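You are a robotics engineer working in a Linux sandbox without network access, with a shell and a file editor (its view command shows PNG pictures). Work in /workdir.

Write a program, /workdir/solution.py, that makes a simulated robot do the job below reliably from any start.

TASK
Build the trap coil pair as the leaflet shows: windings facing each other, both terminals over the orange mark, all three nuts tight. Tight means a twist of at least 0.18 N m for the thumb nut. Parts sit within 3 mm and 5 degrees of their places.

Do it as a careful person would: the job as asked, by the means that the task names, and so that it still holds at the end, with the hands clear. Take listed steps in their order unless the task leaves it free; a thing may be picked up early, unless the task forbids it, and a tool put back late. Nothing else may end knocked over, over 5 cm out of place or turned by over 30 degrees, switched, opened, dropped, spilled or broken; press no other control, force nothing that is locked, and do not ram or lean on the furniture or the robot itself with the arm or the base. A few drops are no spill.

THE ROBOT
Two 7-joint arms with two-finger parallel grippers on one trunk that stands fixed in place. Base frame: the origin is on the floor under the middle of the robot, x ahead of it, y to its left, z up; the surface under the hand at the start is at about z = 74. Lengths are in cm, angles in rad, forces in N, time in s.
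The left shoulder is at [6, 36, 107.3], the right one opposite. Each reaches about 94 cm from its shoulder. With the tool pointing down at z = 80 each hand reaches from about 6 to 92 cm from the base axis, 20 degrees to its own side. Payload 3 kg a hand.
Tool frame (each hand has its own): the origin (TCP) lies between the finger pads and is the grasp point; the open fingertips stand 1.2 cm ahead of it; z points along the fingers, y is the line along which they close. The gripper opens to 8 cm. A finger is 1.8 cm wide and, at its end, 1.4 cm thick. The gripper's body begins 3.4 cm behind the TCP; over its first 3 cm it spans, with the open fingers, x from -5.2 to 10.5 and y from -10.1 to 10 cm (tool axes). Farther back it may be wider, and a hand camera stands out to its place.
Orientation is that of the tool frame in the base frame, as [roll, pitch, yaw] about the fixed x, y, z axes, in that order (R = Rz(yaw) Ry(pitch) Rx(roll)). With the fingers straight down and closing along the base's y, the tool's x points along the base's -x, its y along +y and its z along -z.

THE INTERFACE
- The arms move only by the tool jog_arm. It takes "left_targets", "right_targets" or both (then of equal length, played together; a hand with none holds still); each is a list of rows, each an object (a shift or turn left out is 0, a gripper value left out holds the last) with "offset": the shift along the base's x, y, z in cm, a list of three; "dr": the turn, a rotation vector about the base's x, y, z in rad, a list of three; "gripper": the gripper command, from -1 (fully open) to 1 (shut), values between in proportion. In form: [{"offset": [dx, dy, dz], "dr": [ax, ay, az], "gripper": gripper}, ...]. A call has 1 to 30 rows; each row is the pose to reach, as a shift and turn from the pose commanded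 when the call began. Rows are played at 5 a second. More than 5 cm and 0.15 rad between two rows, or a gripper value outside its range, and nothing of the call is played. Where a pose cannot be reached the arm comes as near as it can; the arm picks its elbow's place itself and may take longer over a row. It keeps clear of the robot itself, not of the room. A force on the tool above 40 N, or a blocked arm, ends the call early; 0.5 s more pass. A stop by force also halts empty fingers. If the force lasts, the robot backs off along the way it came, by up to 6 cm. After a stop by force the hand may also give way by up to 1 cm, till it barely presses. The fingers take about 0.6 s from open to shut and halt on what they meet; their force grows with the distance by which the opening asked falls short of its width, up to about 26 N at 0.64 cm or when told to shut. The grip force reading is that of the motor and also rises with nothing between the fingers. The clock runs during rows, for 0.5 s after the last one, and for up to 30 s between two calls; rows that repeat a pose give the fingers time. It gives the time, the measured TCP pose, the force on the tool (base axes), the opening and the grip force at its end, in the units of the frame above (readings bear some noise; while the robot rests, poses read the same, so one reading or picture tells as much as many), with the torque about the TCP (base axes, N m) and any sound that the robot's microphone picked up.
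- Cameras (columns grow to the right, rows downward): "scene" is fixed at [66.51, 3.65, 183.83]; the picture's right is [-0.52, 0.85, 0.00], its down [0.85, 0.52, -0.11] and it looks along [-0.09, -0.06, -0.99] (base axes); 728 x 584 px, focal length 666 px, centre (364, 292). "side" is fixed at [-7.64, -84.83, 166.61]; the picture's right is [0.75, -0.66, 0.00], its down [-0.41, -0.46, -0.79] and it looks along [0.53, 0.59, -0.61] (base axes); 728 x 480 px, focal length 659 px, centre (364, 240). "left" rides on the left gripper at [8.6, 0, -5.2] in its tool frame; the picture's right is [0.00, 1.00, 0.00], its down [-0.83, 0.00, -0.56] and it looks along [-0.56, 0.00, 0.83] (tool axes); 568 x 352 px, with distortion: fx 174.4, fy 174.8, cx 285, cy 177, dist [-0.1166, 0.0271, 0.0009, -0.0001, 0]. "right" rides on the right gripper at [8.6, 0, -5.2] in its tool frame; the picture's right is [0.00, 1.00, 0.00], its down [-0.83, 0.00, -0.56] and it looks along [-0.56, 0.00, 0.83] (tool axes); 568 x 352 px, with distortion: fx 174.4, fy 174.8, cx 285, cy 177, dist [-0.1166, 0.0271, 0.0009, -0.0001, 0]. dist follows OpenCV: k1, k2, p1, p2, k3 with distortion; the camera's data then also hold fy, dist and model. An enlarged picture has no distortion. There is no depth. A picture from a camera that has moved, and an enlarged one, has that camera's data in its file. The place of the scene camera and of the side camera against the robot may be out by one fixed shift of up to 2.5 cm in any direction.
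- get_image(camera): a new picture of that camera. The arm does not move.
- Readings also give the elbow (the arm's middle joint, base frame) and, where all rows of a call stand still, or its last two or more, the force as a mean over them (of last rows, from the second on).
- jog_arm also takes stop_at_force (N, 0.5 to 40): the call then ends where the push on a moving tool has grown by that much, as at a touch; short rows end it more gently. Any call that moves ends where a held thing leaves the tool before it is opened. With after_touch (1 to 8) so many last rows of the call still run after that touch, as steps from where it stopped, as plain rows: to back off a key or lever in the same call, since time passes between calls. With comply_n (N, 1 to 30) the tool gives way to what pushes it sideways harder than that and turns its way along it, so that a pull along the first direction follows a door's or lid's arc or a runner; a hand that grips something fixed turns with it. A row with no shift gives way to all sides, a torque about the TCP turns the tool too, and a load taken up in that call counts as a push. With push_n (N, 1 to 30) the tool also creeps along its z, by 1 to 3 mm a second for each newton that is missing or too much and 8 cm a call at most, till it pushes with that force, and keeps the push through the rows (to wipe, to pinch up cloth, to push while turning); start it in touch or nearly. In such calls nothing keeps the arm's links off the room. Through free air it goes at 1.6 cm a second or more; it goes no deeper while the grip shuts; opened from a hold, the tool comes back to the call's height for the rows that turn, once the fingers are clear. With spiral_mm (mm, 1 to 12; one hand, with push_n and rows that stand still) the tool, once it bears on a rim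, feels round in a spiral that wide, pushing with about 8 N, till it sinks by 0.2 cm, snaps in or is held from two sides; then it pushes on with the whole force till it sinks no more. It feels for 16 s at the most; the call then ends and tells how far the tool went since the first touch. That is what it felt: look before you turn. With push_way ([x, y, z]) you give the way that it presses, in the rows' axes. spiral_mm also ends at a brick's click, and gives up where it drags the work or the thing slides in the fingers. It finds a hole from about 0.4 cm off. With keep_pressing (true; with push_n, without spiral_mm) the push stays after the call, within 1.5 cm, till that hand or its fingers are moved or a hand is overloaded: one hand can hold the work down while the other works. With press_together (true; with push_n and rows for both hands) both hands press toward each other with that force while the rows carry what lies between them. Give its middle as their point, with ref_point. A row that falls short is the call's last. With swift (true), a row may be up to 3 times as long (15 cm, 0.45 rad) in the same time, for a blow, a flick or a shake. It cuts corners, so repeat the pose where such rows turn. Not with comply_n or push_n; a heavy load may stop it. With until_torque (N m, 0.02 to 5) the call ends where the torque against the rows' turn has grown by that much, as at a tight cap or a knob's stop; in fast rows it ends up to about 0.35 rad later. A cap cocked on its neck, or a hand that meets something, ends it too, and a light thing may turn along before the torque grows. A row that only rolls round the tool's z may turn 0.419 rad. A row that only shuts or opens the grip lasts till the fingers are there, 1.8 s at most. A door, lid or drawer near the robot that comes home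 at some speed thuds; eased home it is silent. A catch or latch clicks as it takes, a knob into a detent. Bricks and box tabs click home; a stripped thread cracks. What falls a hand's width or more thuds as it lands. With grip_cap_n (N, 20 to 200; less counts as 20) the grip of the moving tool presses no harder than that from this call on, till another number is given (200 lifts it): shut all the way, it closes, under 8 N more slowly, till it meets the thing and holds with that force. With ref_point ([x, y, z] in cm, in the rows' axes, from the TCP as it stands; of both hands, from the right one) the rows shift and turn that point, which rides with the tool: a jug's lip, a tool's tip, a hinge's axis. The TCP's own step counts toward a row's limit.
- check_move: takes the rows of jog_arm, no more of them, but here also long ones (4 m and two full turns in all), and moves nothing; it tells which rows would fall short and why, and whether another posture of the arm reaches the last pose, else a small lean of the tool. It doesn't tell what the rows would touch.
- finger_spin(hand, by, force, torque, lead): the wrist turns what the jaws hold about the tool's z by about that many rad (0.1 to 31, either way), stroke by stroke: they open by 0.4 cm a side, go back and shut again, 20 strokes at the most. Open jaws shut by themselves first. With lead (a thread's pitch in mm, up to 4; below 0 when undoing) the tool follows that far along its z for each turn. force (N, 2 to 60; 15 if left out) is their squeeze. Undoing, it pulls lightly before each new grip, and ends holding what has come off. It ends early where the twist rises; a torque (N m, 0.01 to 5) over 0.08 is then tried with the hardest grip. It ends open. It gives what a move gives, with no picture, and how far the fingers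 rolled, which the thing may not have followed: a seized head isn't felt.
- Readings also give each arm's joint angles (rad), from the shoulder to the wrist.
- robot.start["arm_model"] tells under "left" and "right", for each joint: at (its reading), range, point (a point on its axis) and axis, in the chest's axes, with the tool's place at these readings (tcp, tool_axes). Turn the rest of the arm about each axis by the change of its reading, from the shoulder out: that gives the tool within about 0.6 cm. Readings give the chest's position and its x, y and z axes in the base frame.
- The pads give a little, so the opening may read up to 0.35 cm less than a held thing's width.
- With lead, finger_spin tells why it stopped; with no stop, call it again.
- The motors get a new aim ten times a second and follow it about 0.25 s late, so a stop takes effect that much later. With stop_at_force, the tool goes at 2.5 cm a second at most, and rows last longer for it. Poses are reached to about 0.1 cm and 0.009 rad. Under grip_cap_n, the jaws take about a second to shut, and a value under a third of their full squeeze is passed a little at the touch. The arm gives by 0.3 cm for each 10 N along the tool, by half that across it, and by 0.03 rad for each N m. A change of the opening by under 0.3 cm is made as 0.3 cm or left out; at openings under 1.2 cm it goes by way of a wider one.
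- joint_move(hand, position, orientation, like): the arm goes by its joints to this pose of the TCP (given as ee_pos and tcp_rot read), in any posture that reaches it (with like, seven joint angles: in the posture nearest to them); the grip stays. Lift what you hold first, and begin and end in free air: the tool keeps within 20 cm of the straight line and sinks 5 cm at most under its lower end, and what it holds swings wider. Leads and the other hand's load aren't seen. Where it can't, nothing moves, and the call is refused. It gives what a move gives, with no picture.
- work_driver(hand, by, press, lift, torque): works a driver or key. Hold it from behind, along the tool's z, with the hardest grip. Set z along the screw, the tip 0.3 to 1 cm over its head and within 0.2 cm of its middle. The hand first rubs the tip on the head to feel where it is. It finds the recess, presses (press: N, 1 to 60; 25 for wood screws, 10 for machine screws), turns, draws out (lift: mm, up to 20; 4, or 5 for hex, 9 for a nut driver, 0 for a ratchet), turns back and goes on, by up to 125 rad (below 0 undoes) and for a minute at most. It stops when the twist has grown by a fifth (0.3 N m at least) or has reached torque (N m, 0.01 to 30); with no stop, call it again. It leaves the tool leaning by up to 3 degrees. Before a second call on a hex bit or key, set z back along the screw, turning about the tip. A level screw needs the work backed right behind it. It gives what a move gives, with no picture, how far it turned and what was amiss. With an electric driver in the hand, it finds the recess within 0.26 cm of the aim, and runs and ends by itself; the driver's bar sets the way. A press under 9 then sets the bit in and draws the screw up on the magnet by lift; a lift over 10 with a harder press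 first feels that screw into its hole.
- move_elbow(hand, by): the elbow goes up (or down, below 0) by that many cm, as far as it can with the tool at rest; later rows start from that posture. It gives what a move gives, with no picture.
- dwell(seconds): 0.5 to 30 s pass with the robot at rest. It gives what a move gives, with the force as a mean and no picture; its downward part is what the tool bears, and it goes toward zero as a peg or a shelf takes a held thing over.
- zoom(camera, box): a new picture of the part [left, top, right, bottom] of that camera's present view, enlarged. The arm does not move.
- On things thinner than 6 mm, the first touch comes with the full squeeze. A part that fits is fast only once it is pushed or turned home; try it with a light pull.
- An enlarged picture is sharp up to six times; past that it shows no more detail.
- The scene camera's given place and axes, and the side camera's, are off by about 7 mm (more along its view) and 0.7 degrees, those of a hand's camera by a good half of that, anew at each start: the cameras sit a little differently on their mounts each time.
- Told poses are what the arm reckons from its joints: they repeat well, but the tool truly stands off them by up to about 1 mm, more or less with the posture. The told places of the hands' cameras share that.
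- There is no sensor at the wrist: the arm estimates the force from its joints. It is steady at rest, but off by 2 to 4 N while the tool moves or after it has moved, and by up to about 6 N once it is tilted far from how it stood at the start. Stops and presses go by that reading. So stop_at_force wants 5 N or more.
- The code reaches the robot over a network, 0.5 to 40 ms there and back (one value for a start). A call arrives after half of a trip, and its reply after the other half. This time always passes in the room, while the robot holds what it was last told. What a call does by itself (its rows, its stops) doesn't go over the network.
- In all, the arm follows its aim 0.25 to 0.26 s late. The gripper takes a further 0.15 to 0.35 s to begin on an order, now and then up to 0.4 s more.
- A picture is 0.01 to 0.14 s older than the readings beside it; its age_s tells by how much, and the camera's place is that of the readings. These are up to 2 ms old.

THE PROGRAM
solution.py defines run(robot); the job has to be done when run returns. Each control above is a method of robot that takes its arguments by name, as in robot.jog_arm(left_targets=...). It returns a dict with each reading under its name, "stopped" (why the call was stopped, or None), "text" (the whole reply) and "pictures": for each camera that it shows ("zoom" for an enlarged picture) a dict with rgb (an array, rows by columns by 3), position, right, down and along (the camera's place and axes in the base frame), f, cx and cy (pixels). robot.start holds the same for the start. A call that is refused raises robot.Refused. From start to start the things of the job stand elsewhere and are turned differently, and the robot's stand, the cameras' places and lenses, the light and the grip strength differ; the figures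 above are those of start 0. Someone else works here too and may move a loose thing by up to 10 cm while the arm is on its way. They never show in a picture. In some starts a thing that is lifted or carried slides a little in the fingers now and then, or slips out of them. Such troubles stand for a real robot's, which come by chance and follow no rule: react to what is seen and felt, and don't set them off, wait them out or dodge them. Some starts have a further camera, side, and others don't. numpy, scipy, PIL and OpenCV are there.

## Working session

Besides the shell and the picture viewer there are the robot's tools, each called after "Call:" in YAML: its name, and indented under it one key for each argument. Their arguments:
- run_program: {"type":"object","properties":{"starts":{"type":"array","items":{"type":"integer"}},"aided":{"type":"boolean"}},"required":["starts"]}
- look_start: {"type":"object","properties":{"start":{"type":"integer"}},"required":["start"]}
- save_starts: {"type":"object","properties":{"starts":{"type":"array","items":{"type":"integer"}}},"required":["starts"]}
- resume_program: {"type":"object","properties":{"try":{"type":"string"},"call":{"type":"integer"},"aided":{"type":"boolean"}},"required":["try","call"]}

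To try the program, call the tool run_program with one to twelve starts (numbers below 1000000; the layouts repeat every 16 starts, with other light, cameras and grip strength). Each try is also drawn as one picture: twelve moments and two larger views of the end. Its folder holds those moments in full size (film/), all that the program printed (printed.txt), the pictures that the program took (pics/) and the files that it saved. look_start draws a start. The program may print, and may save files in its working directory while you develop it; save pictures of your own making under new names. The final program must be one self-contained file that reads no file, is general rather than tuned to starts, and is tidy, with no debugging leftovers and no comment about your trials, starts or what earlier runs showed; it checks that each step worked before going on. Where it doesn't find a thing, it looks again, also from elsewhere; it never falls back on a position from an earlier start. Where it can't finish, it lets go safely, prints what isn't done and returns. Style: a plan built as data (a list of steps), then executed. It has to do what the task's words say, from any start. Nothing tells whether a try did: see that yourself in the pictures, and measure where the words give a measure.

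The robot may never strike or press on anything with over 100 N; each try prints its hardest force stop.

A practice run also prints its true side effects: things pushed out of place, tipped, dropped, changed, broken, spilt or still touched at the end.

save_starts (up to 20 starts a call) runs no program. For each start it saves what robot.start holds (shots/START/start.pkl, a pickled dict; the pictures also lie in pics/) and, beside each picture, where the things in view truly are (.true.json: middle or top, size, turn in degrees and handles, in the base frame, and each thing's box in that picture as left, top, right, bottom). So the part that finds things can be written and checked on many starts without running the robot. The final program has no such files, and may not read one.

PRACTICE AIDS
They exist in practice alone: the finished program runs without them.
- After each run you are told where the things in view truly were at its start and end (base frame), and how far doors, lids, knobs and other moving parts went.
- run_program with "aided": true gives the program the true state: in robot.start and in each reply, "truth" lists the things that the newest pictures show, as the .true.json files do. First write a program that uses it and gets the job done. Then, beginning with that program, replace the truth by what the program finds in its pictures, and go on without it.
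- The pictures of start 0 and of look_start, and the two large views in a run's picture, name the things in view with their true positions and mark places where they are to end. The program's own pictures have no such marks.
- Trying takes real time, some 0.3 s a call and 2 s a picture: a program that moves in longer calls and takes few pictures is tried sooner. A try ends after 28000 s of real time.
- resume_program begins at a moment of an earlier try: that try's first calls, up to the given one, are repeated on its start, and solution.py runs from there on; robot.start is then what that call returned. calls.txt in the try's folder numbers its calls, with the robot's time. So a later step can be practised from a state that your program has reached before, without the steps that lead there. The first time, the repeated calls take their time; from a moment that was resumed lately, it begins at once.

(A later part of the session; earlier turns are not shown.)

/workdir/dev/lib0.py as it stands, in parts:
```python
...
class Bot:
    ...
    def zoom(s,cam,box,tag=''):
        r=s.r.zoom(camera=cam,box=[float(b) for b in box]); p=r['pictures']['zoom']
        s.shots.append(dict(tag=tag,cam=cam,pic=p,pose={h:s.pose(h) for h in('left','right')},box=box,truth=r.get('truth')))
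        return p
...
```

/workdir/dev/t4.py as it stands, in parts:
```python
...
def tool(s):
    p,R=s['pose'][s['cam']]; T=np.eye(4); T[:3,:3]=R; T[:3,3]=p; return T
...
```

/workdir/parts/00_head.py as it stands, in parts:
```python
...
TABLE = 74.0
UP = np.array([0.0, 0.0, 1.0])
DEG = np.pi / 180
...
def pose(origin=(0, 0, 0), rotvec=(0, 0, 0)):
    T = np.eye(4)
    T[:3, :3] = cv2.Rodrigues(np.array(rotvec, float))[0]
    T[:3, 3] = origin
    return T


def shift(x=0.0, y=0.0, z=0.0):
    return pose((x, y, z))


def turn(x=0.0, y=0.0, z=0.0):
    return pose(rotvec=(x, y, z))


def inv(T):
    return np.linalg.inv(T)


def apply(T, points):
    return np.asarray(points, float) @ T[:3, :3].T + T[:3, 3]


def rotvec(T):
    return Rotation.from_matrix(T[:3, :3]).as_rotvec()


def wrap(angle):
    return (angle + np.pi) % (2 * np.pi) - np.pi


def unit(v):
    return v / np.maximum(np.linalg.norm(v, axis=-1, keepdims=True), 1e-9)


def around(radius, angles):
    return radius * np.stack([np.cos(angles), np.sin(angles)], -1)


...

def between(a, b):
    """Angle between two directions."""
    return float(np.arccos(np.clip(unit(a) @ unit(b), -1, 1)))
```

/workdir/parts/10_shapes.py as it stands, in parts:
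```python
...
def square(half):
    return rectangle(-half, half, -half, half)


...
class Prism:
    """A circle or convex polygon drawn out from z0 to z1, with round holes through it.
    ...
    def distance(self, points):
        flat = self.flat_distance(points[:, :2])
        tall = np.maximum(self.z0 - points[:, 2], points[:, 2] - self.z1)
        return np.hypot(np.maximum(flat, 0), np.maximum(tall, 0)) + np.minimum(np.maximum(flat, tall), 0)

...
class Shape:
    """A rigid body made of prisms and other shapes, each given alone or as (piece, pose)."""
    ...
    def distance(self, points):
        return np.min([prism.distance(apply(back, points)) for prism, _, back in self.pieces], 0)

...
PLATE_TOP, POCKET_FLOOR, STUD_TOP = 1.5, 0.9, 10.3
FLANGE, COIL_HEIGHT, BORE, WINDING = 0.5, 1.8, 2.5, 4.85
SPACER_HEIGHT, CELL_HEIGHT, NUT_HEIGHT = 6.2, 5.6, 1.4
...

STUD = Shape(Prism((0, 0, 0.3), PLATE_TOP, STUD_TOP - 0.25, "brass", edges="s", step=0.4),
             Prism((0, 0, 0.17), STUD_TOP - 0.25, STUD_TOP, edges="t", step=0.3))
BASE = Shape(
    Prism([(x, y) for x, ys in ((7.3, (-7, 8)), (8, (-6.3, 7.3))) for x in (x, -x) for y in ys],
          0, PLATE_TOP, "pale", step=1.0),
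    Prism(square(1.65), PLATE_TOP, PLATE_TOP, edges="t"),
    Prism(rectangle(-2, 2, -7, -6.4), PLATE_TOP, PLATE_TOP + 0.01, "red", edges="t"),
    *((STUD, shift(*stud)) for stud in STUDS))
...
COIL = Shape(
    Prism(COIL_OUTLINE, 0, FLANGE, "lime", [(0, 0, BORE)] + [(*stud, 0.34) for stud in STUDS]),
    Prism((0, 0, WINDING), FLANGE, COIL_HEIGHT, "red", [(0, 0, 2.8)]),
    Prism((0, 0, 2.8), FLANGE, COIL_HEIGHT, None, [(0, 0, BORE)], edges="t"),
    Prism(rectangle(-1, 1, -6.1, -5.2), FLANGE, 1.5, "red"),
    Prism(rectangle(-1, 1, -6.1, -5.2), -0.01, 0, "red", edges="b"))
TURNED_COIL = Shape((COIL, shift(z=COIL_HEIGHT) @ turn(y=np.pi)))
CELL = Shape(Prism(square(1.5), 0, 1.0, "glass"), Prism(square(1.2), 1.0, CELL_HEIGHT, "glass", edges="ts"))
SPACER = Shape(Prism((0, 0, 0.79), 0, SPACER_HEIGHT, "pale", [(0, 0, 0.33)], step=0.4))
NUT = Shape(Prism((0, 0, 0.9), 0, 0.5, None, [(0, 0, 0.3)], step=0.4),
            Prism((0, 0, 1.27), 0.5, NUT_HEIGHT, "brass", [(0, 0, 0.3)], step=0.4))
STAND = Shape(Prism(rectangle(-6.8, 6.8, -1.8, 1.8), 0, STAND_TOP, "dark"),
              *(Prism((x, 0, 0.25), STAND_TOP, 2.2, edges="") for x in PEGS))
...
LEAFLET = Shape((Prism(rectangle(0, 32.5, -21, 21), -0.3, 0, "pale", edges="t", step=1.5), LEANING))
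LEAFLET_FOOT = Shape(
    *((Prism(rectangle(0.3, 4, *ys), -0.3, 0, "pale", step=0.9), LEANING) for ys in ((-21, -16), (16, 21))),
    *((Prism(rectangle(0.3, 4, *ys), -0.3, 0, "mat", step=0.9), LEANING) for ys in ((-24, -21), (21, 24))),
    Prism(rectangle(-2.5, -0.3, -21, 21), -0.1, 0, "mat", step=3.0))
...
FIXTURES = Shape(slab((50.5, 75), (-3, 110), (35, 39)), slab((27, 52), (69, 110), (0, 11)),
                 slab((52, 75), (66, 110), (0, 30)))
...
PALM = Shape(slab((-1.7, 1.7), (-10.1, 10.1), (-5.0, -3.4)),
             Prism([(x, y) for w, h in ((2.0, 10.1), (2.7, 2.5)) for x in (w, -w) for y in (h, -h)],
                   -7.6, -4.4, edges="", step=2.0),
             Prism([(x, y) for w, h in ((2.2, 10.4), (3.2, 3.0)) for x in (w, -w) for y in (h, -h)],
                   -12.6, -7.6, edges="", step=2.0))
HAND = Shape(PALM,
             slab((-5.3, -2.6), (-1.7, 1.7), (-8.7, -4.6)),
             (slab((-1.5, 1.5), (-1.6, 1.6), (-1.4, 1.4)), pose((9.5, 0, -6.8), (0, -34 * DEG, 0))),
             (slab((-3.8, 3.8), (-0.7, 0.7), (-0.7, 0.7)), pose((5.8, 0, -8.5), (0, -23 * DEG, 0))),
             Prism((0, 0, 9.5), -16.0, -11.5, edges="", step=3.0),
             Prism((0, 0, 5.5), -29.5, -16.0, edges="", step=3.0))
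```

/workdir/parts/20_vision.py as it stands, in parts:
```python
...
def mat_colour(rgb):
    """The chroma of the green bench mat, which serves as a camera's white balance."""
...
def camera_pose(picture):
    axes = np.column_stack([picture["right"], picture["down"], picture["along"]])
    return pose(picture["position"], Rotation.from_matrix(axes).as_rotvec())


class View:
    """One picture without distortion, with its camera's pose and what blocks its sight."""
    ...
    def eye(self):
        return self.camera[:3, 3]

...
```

View /workdir/tmp/m.png

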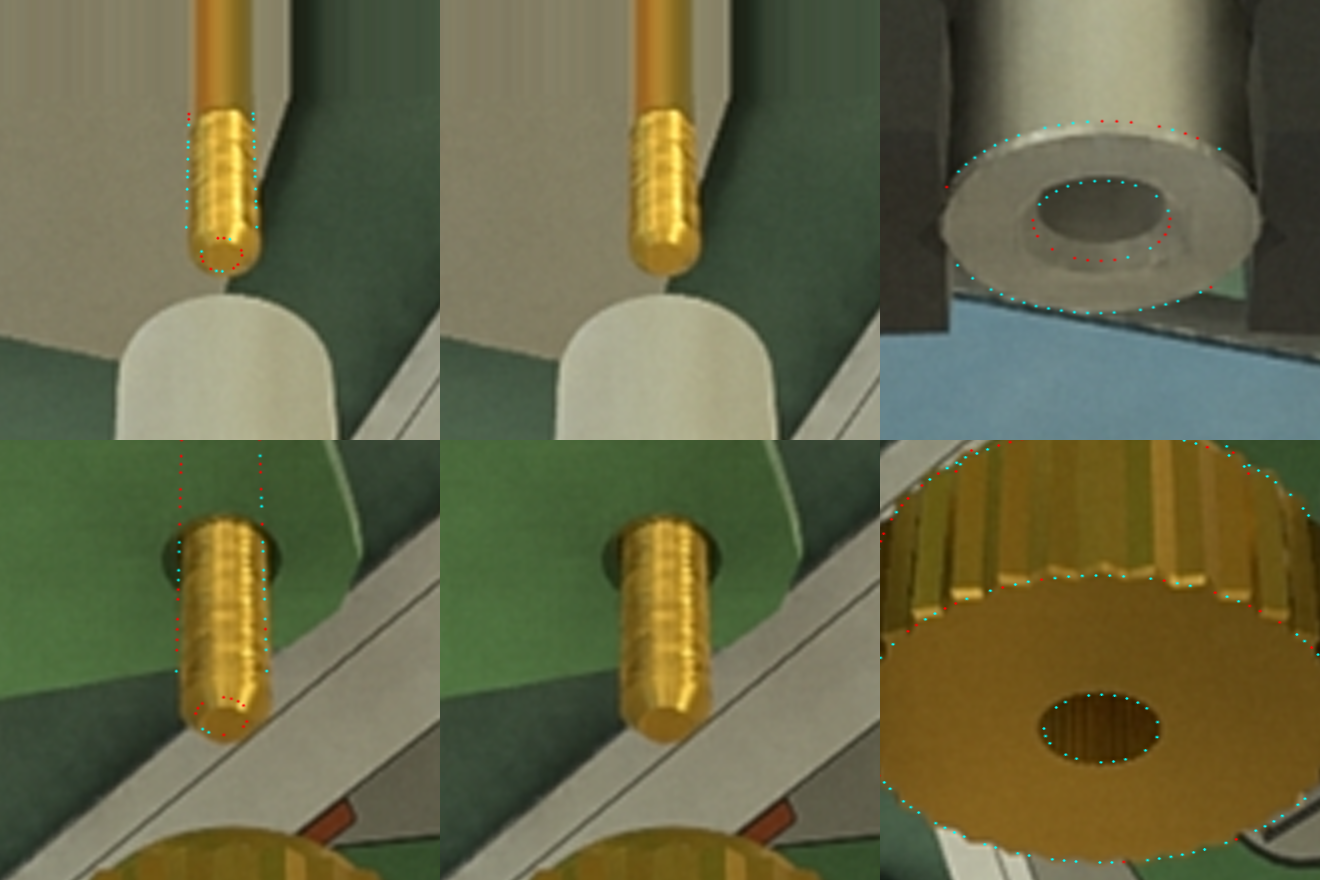

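```bash
cd /workdir && head -c 600 runs/011_start1/log.txt; echo; cp -r parts tmp/parts_v1 && python - <<'E'
import re
p='parts/10_shapes.py'; s=open(p).read()
s=s.replace('''STUD = Shape(Prism((0, 0, 0.3), PLATE_TOP, STUD_TOP - 0.25, "brass", edges="s", step=0.4),
             Prism((0, 0, 0.17), STUD_TOP - 0.25, STUD_TOP, edges="t", step=0.3))''','''STUD = Shape(Prism((0, 0, 0.31), PLATE_TOP, STUD_TOP - 0.3, "brass", edges="s", step=0.4),
             Prism((0, 0, 0.17), STUD_TOP - 0.3, STUD_TOP, edges="t", step=0.3))''')
s=s.replace('''CELL = Shape(Prism(square(1.5), 0, 1.0, "glass"), Prism(square(1.2), 1.0, CELL_HEIGHT, "glass", edges="ts"))
SPACER = Shape(Prism((0, 0, 0.79), 0, SPACER_HEIGHT, "pale", [(0, 0, 0.33)], step=0.4))
NUT = Shape(Prism((0, 0, 0.9), 0, 0.5, None, [(0, 0, 0.3)], step=0.4),
            Prism((0, 0, 1.27), 0.5, NUT_HEIGHT, "brass", [(0, 0, 0.3)], step=0.4))''','''CELL = Shape(Prism(square(1.5), 0, 1.0, "glass"), Prism((0, 0, 0.8), 1.0, 1.4, edges=""),
             Prism(square(1.2), 1.4, CELL_HEIGHT, "glass"))
SPACER = Shape(Prism((0, 0, 0.79), 0, SPACER_HEIGHT, "pale", step=0.4))
NUT = Shape(Prism((0, 0, 0.9), 0, 0.5, "brass", [(0, 0, 0.33)], step=0.4),
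            Prism((0, 0, 1.27), 0.5, NUT_HEIGHT, "brass", [(0, 0, 0.33)], step=0.4))''')
s=s.replace('''             Prism((0, 0, 5.5), -29.5, -16.0, edges="", step=3.0))
''','''             Prism((0, 0, 5.5), -29.5, -16.0, edges="", step=3.0))
WRIST = Shape(Prism((0, 0, 6.0), -12.0, 12.0, edges="", step=3.0))
''')
open(p,'w').write(s)
E
cat > parts/30_kinds.py <<'E'
# ---------------------------------------------------------------- the things of the job

class Trouble(Exception):
    """A step did not go as planned."""


# One way to lie on the bench. Searches try the pose at `yaws` and let it turn by `play`;
# a part let go within `slack` of the pose tips into it by itself.
Rest = namedtuple("Rest", "pose yaws play slack", defaults=(np.eye(4), (0,), 0, 0))
# Where to pinch a part: the point between the pads, the line along which they close, their opening.
Pinch = namedtuple("Pinch", "point closing width")


def grounded(shape, T):
    """A shape's pose turned as T is, with its middle over the origin and its lowest point at zero."""
    return shift(*-apply(T, shape.middle)[:2], -apply(T, shape.cloud)[:, 2].min()) @ T


def lying(shape, tilt=90, slack=0):
    return Rest(grounded(shape, turn(y=tilt * DEG)), range(0, 360, 15), 12, slack)


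def axial(count):
    return [turn(z=2 * np.pi * k / count) for k in range(count)]


def end_over_end(length):
    return shift(z=length) @ turn(y=np.pi)


def ring_pinches(radius, height, width, angles):
    return [Pinch((*around(radius, angle * DEG), height), (*around(1, angle * DEG), 0), width)
            for angle in angles]


def rod_pinches(length, width):
    """Across the top, across the middle, and from end to end."""
    return [Pinch((0, 0, length - 0.7), (0, 1, 0), width), Pinch((0, 0, length / 2), (0, 1, 0), width),
            Pinch((0, 0, length / 2), (0, 0, 1), length)]


@dataclass(frozen=True, eq=False)
class Kind:
    name: str
    shape: Shape
    rests: list  # the one from which it is mounted comes first
    count: int = 1
    sign: Shape = None  # the piece to look for by its colours, if not the whole shape
    symmetries: tuple = (np.eye(4),)
    pinches: tuple = ()
    floor: float = 0.25  # how far the fingertips stay above the part's foot
    entry: float = STUD_TOP  # height of its foot over the base's when it meets what guides it


BASE_KIND = Kind("base", BASE, [Rest(play=180)])
STAND_KIND = Kind("spacer stand", STAND, [Rest(yaws=range(0, 180, 10), play=10)])
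LEAFLET_KIND = Kind("leaflet", LEAFLET, [Rest(yaws=range(-32, 33, 4), play=4)], sign=LEAFLET_FOOT)
LOWER_COIL = Kind("lower coil", COIL, [Rest(play=180)], floor=FLANGE + 0.12,
                  pinches=ring_pinches(3.6, 1.2, 2.53, range(-64, 245, 4)))
UPPER_COIL = Kind("upper coil", TURNED_COIL, [Rest(play=180)], entry=STUD_TOP - COIL_HEIGHT + FLANGE,
                  pinches=ring_pinches(3.75, 1.3, 2.83, (30, 150)))
CELL_KIND = Kind("cell", CELL, [Rest(play=45), lying(CELL, 93.7)], symmetries=axial(4),
                 pinches=rod_pinches(CELL_HEIGHT, 2.37), entry=PLATE_TOP)
SPACER_KIND = Kind("spacer", SPACER, [Rest(), lying(SPACER)], 3, floor=0.15,
                   symmetries=axial(24) + [S @ end_over_end(SPACER_HEIGHT) for S in axial(24)],
                   pinches=rod_pinches(SPACER_HEIGHT, 1.52))
NUT_KIND = Kind("nut", NUT, [Rest()], 3, symmetries=axial(24), pinches=[Pinch((0, 0, 0.95), (0, 1, 0), 2.5)])
COILS = [UPPER_COIL, LOWER_COIL]
KINDS = [LEAFLET_KIND, BASE_KIND, UPPER_COIL, LOWER_COIL, STAND_KIND, SPACER_KIND, NUT_KIND, CELL_KIND]


@dataclass(eq=False)
class Thing:
    kind: Kind
    pose: np.ndarray
    shape: Shape
    doubted: bool = False  # a hand's camera missed it, so it has to be found anew

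    @property
    def body(self):
        return self.shape, self.pose


@dataclass(eq=False)
class Hold:
    kind: Kind
    pose: np.ndarray  # of the part, in the tool frame
    width: float
    seen: np.ndarray = None  # that pose as the hand's camera makes it out


E
cat > parts/40_robot.py <<'E'
# ---------------------------------------------------------------- arms and cameras

DOWN = turn(x=np.pi)
REACH, ROLL_RANGE = 70.8, 150 * DEG
ROW_SHIFT, ROW_TURN = 4.0, 0.135


def raised(T, height):
    return shift(z=height) @ T


def lean_of(T):
    return between(T[:3, 2], -UP)


def tool_pose(coordinates):
    x, y, z, lean_x, lean_y, yaw = coordinates
    return pose((x, y, z), (lean_x, lean_y, 0)) @ turn(z=yaw) @ DOWN


@functools.lru_cache(maxsize=None)
def fingers_at(millimetres):
    return fingers(millimetres / 10)


class Arm:
    def __init__(self, robot, side):
        self.robot, self.side, self.sign = robot, side, 1 if side == "left" else -1
        self.shoulder = np.add(robot.start["chest position"], robot.start["arm_model"][side]["point"][0])
        self.home = tool_pose((40, 52 * self.sign, TABLE + 30, 0, 0, np.pi))
        self.hold = None
        self.read(robot.start)

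    def read(self, reply):
        angles = reply[f"{self.side}_tcp_rot"]
        self.tool = pose(reply[f"{self.side}_ee_pos"], Rotation.from_euler("xyz", angles).as_rotvec())
        self.opening, self.torque = reply[f"{self.side}_opening"], np.array(reply[f"{self.side}_ft_torque"])
        self.stopped = reply["stopped"] or ""
        if self.hold and ("left the tool" in self.stopped or self.opening < 0.5 * self.hold.width):
            name, self.hold = self.hold.kind.name, None
            raise Trouble(f"the {name} slipped out of the {self.side} hand")

    def middle_yaw(self, T):
        """The tool's yaw at which the wrist's roll is in the middle of its range."""
        out = T[:3, 3] - 20.7 * T[:3, 2] - self.shoulder
        return np.arctan2(out[1], out[0]) + np.pi - self.sign * np.pi / 4

    def coordinates(self, T):
        """Place, lean and yaw of a tool pose; straight lines in these keep the wrist within its range."""
        x, z = T[:3, 0], T[:3, 2]
        lean = unit(np.array([z[1], -z[0]])) * lean_of(T)
        level = x[:2] + z[:2] * x[2] / (1 - z[2] + 1e-9)
        middle = self.middle_yaw(T)
        return np.array([*T[:3, 3], *lean, middle + wrap(np.arctan2(level[1], level[0]) - middle)])

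    def wrist(self, T):
        """The pose of the wrist's hinge, with z along its axis."""
        way, W = T[:3, 2], np.eye(4)
        out = T[:3, 3] - 20.7 * way - self.shoulder
        ahead = unit(out - (out @ way) * way)
        W[:3] = np.column_stack([ahead, way, np.cross(ahead, way), self.shoulder + out - 8.8 * ahead])
        return W

    def stretch(self, T):
        return np.linalg.norm(self.wrist(T)[:3, 3] - self.shoulder)

    def overreaches(self, T):
        return not 24 < self.stretch(T) < REACH + 0.6

    def strain(self, T):
        """How awkward a tool pose is for this arm; infinite where it is out of reach."""
        lean = lean_of(T)
        if lean > 56 * DEG or not 26 < (stretch := self.stretch(T)) < REACH:
            return np.inf
        roll = abs(self.coordinates(T)[5] - self.middle_yaw(T)) / (ROLL_RANGE - 0.4 * lean)
        if roll > 1:
            return np.inf
        across = max(0, -self.sign * T[1, 3] - 5) / 12
        return (max(0, stretch - 62) / 9) ** 2 + roll ** 4 + (lean / (22 * DEG)) ** 2 + across ** 2

    def targets(self, poses):
        return [dict(offset=(T[:3, 3] - self.tool[:3, 3]).tolist(), dr=rotvec(T @ inv(self.tool)).tolist())
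                for T in poses]

    def reaches(self, above, T):
        """The robot's own word on whether it can go to the pose `above` and from there down to T."""
        line = np.linspace(self.coordinates(self.tool), self.coordinates(above), 9)[1:]
        rows = self.targets([*map(tool_pose, line), T])
        return "fall short" not in self.robot.check_move(**{f"{self.side}_targets": rows})["text"]

    def jog(self, rows, **options):
        self.read(self.robot.jog_arm(**{f"{self.side}_targets": rows}, **options))

    def glide(self, T, step, **options):
        """Play a straight line in tool coordinates, easing in and out, until it ends or is stopped."""
        start, goal = self.coordinates(self.tool), self.coordinates(T)
        way = goal - start
        count = max(np.linalg.norm(way[:3]) / step, (np.hypot(*way[3:5]) + abs(way[5])) / ROW_TURN, 0.1)
        calls = int(np.ceil(count / 21))
        shares = np.cumsum([0.3, 0.7] + [1] * max(0, int(np.ceil(count / calls)) - 2) + [0.7, 0.3, 0])
        for k in range(1, calls + 1):
            here, there = self.coordinates(self.tool), start + way * k / calls
            self.jog(self.targets(tool_pose(here + (there - here) * share) for share in shares / shares[-1]),
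                     **options)
            if self.stopped:
                return

    def move(self, T, step=ROW_SHIFT, **options):
        """Go straight to a pose, `step` cm in a row."""
        for _ in range(2):
            self.glide(T, step, **options)
            if self.stopped:
                raise Trouble(f"the {self.side} arm was stopped: {self.stopped}")
            if np.linalg.norm(self.tool[:3, 3] - T[:3, 3]) < 0.5 and turned_by(self.tool, T) < 0.04:
                return
        raise Trouble(f"the {self.side} arm did not reach its pose")

    def feel_down(self, height, force, step=0.4, **options):
        """Lower the tool to a height at most, and tell whether a touch stopped it."""
        self.glide(raised(self.tool, height - self.tool[2, 3]), step, stop_at_force=force, **options)
        return bool(self.stopped)

    def settle(self, T, tip=(0, 0, 0)):
        """Correct the pose until the point `tip` of the tool frame is where T puts it."""
        for _ in range(3):
            if np.hypot(*(apply(T, tip) - apply(self.tool, tip))[:2]) < 0.04 and turned_by(self.tool, T) < 0.006:
                break
            self.jog(self.targets([T, T]))

    def set_opening(self, width):
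        self.jog([dict(gripper=float(np.clip(1 - width / 4, -1, 1)))] * 2)

    def fingers(self, opening=None):
        return fingers_at(round(10 * (self.opening if opening is None else opening)))

    def bodies(self, T, opening=None, hold=None):
        """What moves with the tool, as a list of (shape, pose)."""
        load = [(hold.kind.shape, T @ hold.pose)] if hold else []
        return [(HAND, T), (WRIST, self.wrist(T)), (self.fingers(opening), T)] + load

    def load(self):
        return self.bodies(self.tool, hold=self.hold)[3:]


class Camera:
    def __init__(self, robot, name, arm=None):
        self.robot, self.name, self.arm = robot, name, arm
        self.lens = robot.start["pictures"][name]
        self.size = np.array(self.lens["rgb"].shape[1::-1], float)
        self.mat = mat_colour(self.lens["rgb"])
        self.seat = inv(arm.tool) @ camera_pose(self.lens) if arm else camera_pose(self.lens)
        self.mount = np.eye(4)  # the true camera in the frame of the told one

    def box(self, points, margin):
        """The part of the picture that holds these points and `margin` cm round them."""
        lens, size = self.lens, self.size
        local = apply(inv((self.arm.tool @ self.seat if self.arm else self.seat) @ self.mount), points)
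        local[:, 2] = np.maximum(local[:, 2], 2.0)
        matrix = np.array([[lens["f"], 0, lens["cx"]], [0, lens.get("fy", lens["f"]), lens["cy"]], [0, 0, 1]])
        uv = cv2.projectPoints(local, np.zeros(3), np.zeros(3), matrix,
                               np.array(lens.get("dist", np.zeros(5)), float))[0][:, 0]
        scale = lens["f"] / local[:, 2].mean()
        low, high = np.clip(uv.min(0) - margin * scale, 0, size), np.clip(uv.max(0) + margin * scale, 0, size)
        half = size / 2 * np.clip(((high - low) / size).max(), max(1 / 5, scale / 50), 1)
        middle = np.clip((low + high) / 2, half, size - half)
        return [*(middle - half), *(middle + half)]

    def view(self, shape=None, T=None, margin=2.0):
        """A new picture: of everything in sight, or enlarged on a shape."""
        box = [0, 0, *self.size] if shape is None else self.box(apply(T, shape.cloud), margin)
        picture = self.robot.zoom(camera=self.name, box=[float(edge) for edge in box])["pictures"]["zoom"]
        hand = [(shape, self.arm.tool) for shape in (self.arm.fingers(), PALM)] if self.arm else []
        return View(picture, self.mount, self.mat, hand)


E
cat > parts/50_bench.py <<'E'
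# ---------------------------------------------------------------- what stands where, and ways past it

LEVEL = TABLE + 12.0  # fingertips and loads travel at this height, over the tallest part
LEANS = np.array([0, 10, -10, 20, -20, 30, -30, 40, -40, 46, -46, 51, -51]) * DEG
PAD = 0.9  # half the side of a finger's pad
AMPLE, SNUG = 1.5, 0.9  # the gaps wished for: to things at large, and to the thing worked on


class Bench:
    """The things on the bench, as far as the cameras have shown them."""

    def __init__(self, corner=None, things=()):
        self.corner, self.things = corner, list(things)
        self.seated = {}  # name of a seat: (kind, pose in the base's frame)

    def of(self, kind):
        return [thing for thing in self.things if thing.kind is kind]

    @property
    def base(self):
        return self.of(BASE_KIND)[0]

    def missing(self, kind):
        return kind.count - len(self.of(kind)) - sum(seated is kind for seated, _ in self.seated.values())

    def shape_of(self, kind):
        if kind is not BASE_KIND:
            return kind.shape
        return Shape(BASE, *((part.shape, T) for part, T in self.seated.values()))

    def seat(self, name, kind, T):
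        self.seated[name] = kind, T
        self.base.shape = self.shape_of(BASE_KIND)

    def bodies(self, *without):
        return [(FIXTURES, self.corner)] + [thing.body for thing in self.things if thing not in without]

    def without(self, part):
        return Bench(self.corner, [thing for thing in self.things if thing is not part])

    def has_room(self, shape, T):
        """Whether a shape at this pose stays out of the things already known."""
        points = apply(T, shape.cloud[::len(shape.cloud) // 200 + 1])
        return all((other.distance(apply(inv(P), points)) < -0.25).mean() < 0.1 for other, P in self.bodies())

    def free_spots(self):
        """Up to three places on the mat with room all round, the best first."""
        spots = self.corner[:2, 3] + list(itertools.product(range(9, 34, 2), range(11, 56, 2)))
        taken = np.vstack([apply(T, shape.cloud[::5]) for shape, T in self.bodies()])
        room = cKDTree(taken[taken[:, 2] < LEVEL, :2]).query(spots)[0]
        worth, found = np.minimum(room, 15) - 0.1 * np.hypot(*(spots - (52, 0)).T), []
        while len(found) < 3 and (not found or worth.max() > 7):
            found.append(spots[worth.argmax()])
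            worth[np.hypot(*(spots - found[-1]).T) < 14] = -np.inf
        return [shift(*spot, TABLE) for spot in found]


class Obstacles:
    def __init__(self, bodies):
        self.large = [(shape, inv(T)) for shape, T in bodies if shape.radius > 15]
        self.small = [apply(T, shape.cloud) for shape, T in bodies if shape.radius <= 15]

    def gaps(self, bodies):
        """The distance from each obstacle to the nearest of these bodies, up to a little over AMPLE."""
        gaps = np.full(len(self.large) + len(self.small), AMPLE + 0.5)
        for shape, T in bodies:
            cloud, back = apply(T, shape.cloud), inv(T)
            low, high = cloud.min(0) - AMPLE, cloud.max(0) + AMPLE
            near = [points[((points > low) & (points < high)).all(1)] for points in self.small]
            gaps = np.minimum(gaps, [large.distance(apply(L, cloud)).min() for large, L in self.large]
                              + [shape.distance(apply(back, points)).min() if len(points) else np.inf
                                 for points in near])
        return gaps


def lowest(bodies):
    return min(apply(T, shape.cloud)[:, 2].min() for shape, T in bodies)


def at_level(arm, T, hold=None):
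    """The pose straight above T from which hand and load clear everything loose."""
    return raised(T, max(0.0, LEVEL - lowest(arm.bodies(T, hold=hold))))


class Site:
    """What stands round a place where a hand is to go down; `worked` is measured on the spot."""

    def __init__(self, bench, worked=(), ignored=()):
        self.worked = Obstacles([thing.body for thing in worked])
        self.others = Obstacles(bench.bodies(*worked, *ignored))

    def cost(self, arm, T, opening, hold=None):
        """How tight the way straight up from T is; infinite where it is blocked."""
        hand, wrist, tips = (lowest([body]) - TABLE for body in arm.bodies(T, opening))
        top = at_level(arm, T, hold)
        if min(hand, wrist) < 0.4 or tips < 0.05 or np.isinf(arm.strain(top)):
            return np.inf
        rise, worst = top[2, 3] - T[2, 3], 0.0
        for height in [h for h in (0, 1.5, 3, 5, 7.5) if h < rise] + [rise]:
            bodies = arm.bodies(raised(T, height), opening)
            close, wide = self.worked.gaps(bodies), self.others.gaps(bodies)
            if close.min(initial=1) < 0.12 or wide.min() < 0.4:
                return np.inf
            lacks = np.concatenate([1.5 * (SNUG - close), AMPLE - wide, [AMPLE - min(hand, wrist)]])
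            worst = max(worst, (np.maximum(0, lacks) ** 2).sum())
        return 3 * worst


class Target:
    """Where a part is to go: a list of (cost, pose) that would do, and the site round them."""

    def __init__(self, site, places, lean=np.pi):
        self.site, self.places, self.lean = site, places, lean

    def best(self, arm, hold, limit=np.inf):
        """The cheapest of the places for a part held like this, as (cost, pose or None)."""
        goals, best = [place @ inv(hold.pose) for _, place in self.places], (limit, None)
        for cost, k in sorted((cost + arm.strain(goals[k]), k) for k, (cost, _) in enumerate(self.places)):
            if cost >= best[0]:
                break
            if lean_of(goals[k]) < self.lean:
                cost += self.site.cost(arm, goals[k], hold.width + 1.1, hold)
                if cost < best[0] and arm.reaches(at_level(arm, goals[k], hold), goals[k]):
                    best = cost, self.places[k][1]
        return best if best[1] is not None else (np.inf, None)


def seat_target(bench, kind, seat):
    places = [(0.0, bench.base.pose @ seat @ S) for S in kind.symmetries]
    return Target(Site(bench, [bench.base]), places, lean=33 * DEG)


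def bench_target(bench, kind, poses, cost=lambda place: 0.0):
    """A target of the free spots, with the part in one of these poses at any yaw."""
    places = [spot @ S @ T for spot in bench.free_spots() for S in axial(8) for T in poses]
    costs = [cost(place) for place in places]
    return Target(Site(bench), [(cost, place @ S) for cost, place in zip(costs, places) if np.isfinite(cost)
                                for S in kind.symmetries])


def grasps(part):
    """The tool poses in which the fingers can hold a part as it lies, each with its hold."""
    kind, foot, found = part.kind, lowest([part.body]), {}
    for way, S, pinch in itertools.product((1, -1), kind.symmetries, kind.pinches):
        P = part.pose @ S
        point, closing = apply(P, pinch.point), way * P[:3, :3] @ pinch.closing
        upright = pose(point) @ turn(z=np.arctan2(closing[0], -closing[1])) @ DOWN
        if abs(closing[2]) < 0.13 and point[2] > apply(P, kind.shape.middle)[2] - 1:
            found.setdefault(style_of(upright), (upright, P, pinch.width))
    for (upright, P, width), lean in itertools.product(found.values(), LEANS):
        sine, cosine = abs(np.sin(lean)), np.cos(lean)
        lift = max(0.0, foot + kind.floor + PAD * (sine + cosine) - upright[2, 3])
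        if lift * max(sine, cosine) < PAD - 0.1:
            T = raised(upright, lift) @ turn(y=lean) @ shift(z=PAD - 1.2)
            yield T, Hold(kind, inv(T) @ P, width)


def style_of(T):
    return tuple(np.round(T[:3].ravel() + 0.013, 1))


Move = namedtuple("Move", "cost arm part grasp hold")


def best_move(bench, arms, parts, target):
    """Which hand takes which part in which way, so that it can also put it on the target."""
    options = sorted((Move(arm.strain(T), arm, part, T, hold) for part in parts for T, hold in grasps(part)
                      for arm in arms), key=lambda move: move.cost)
    sites, best, onward = {part: Site(bench, [part]) for part in parts}, Move(np.inf, *[None] * 4), {}
    for cost, arm, part, T, hold in options:
        if cost >= best.cost:
            break
        style = arm, style_of(hold.pose)
        if style not in onward:
            onward[style] = target.best(arm, hold, best.cost - cost)[0]
        cost += onward[style]
        if cost < best.cost:
            cost += sites[part].cost(arm, T, hold.width + 1.5, hold)
        if cost < best.cost and arm.reaches(at_level(arm, T, hold), T):
            best = Move(cost, arm, part, T, hold)
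    return best


def leg_gap(arm, A, B, obstacles):
    """The least gap along the straight way between two poses; below zero where it leaves the arm's reach."""
    a, b = arm.coordinates(A), arm.coordinates(B)
    count = int(max(np.linalg.norm((b - a)[:3]) / 2.5, np.linalg.norm((b - a)[3:]) / 0.2)) + 2
    gap = np.inf
    for k, T in enumerate(map(tool_pose, np.linspace(a, b, count))):
        if 0 < k < count - 1 and arm.overreaches(T):
            return -1.0
        gap = min(gap, obstacles.gaps(arm.bodies(T, hold=arm.hold)).min())
        if gap < 0:
            break
    return gap


def route(arm, goal, obstacles):
    """Poses that lead up from where the tool is and over everything to the level above a goal."""
    start, end = (at_level(arm, T, arm.hold) for T in (arm.tool, goal))
    needed = min(1.0, *(0.9 * obstacles.gaps(arm.bodies(T, hold=arm.hold)).min() for T in (start, end)))
    for back, forth, lift in sorted(itertools.product((0, 7, 15), (0, 7, 15), (0, 4)), key=sum):
        poses = [start, shift(-back, 0, lift) @ start, shift(-forth, 0, lift) @ end, end]
        if all(leg_gap(arm, A, B, obstacles) >= needed for A, B in zip(poses, poses[1:])):
            return [B for A, B in zip([arm.tool] + poses, poses) if not np.allclose(A, B, atol=0.02)]
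    raise Trouble(f"there is no free way for the {arm.side} hand")


E
python - <<'E'
p='/workdir/parts/00_head.py'; s=open(p).read()
s=s.replace('''def between(a, b):''','''def turned_by(A, B):
    """Angle of the turn between two poses."""
    return float(np.linalg.norm(rotvec(A @ inv(B))))


def between(a, b):''')
open(p,'w').write(s)
E
python --version
```

```text
dict_keys(['stopped', 'text', 'every row is in reach', 'pictures']) every row is in reach
(50, -5, 80) 30 0 0 roll 92 str 40 38 | every row is in reach
(50, -5, 80) 30 0 180 roll -88 str 40 38 | every row is in reach
(50, -5, 80) 30 45 0 roll 147 str 38 36 | right hand would fall short: row 5, 6 (row 5: joint 7 at its end (1 is at the shoulder); short by 0.1 cm and 0.471 rad; another posture of the arm reaches the last pose)
(50, -5, 80) 30 45 180 roll -33 str 38 36 | every row is in reach
(50, -5, 80) 30 90 0 roll -160 str 41 40 | every row is in reach
(50, -5, 80) 30 90 180 roll 20 str 41 40
Python 3.13.15
```

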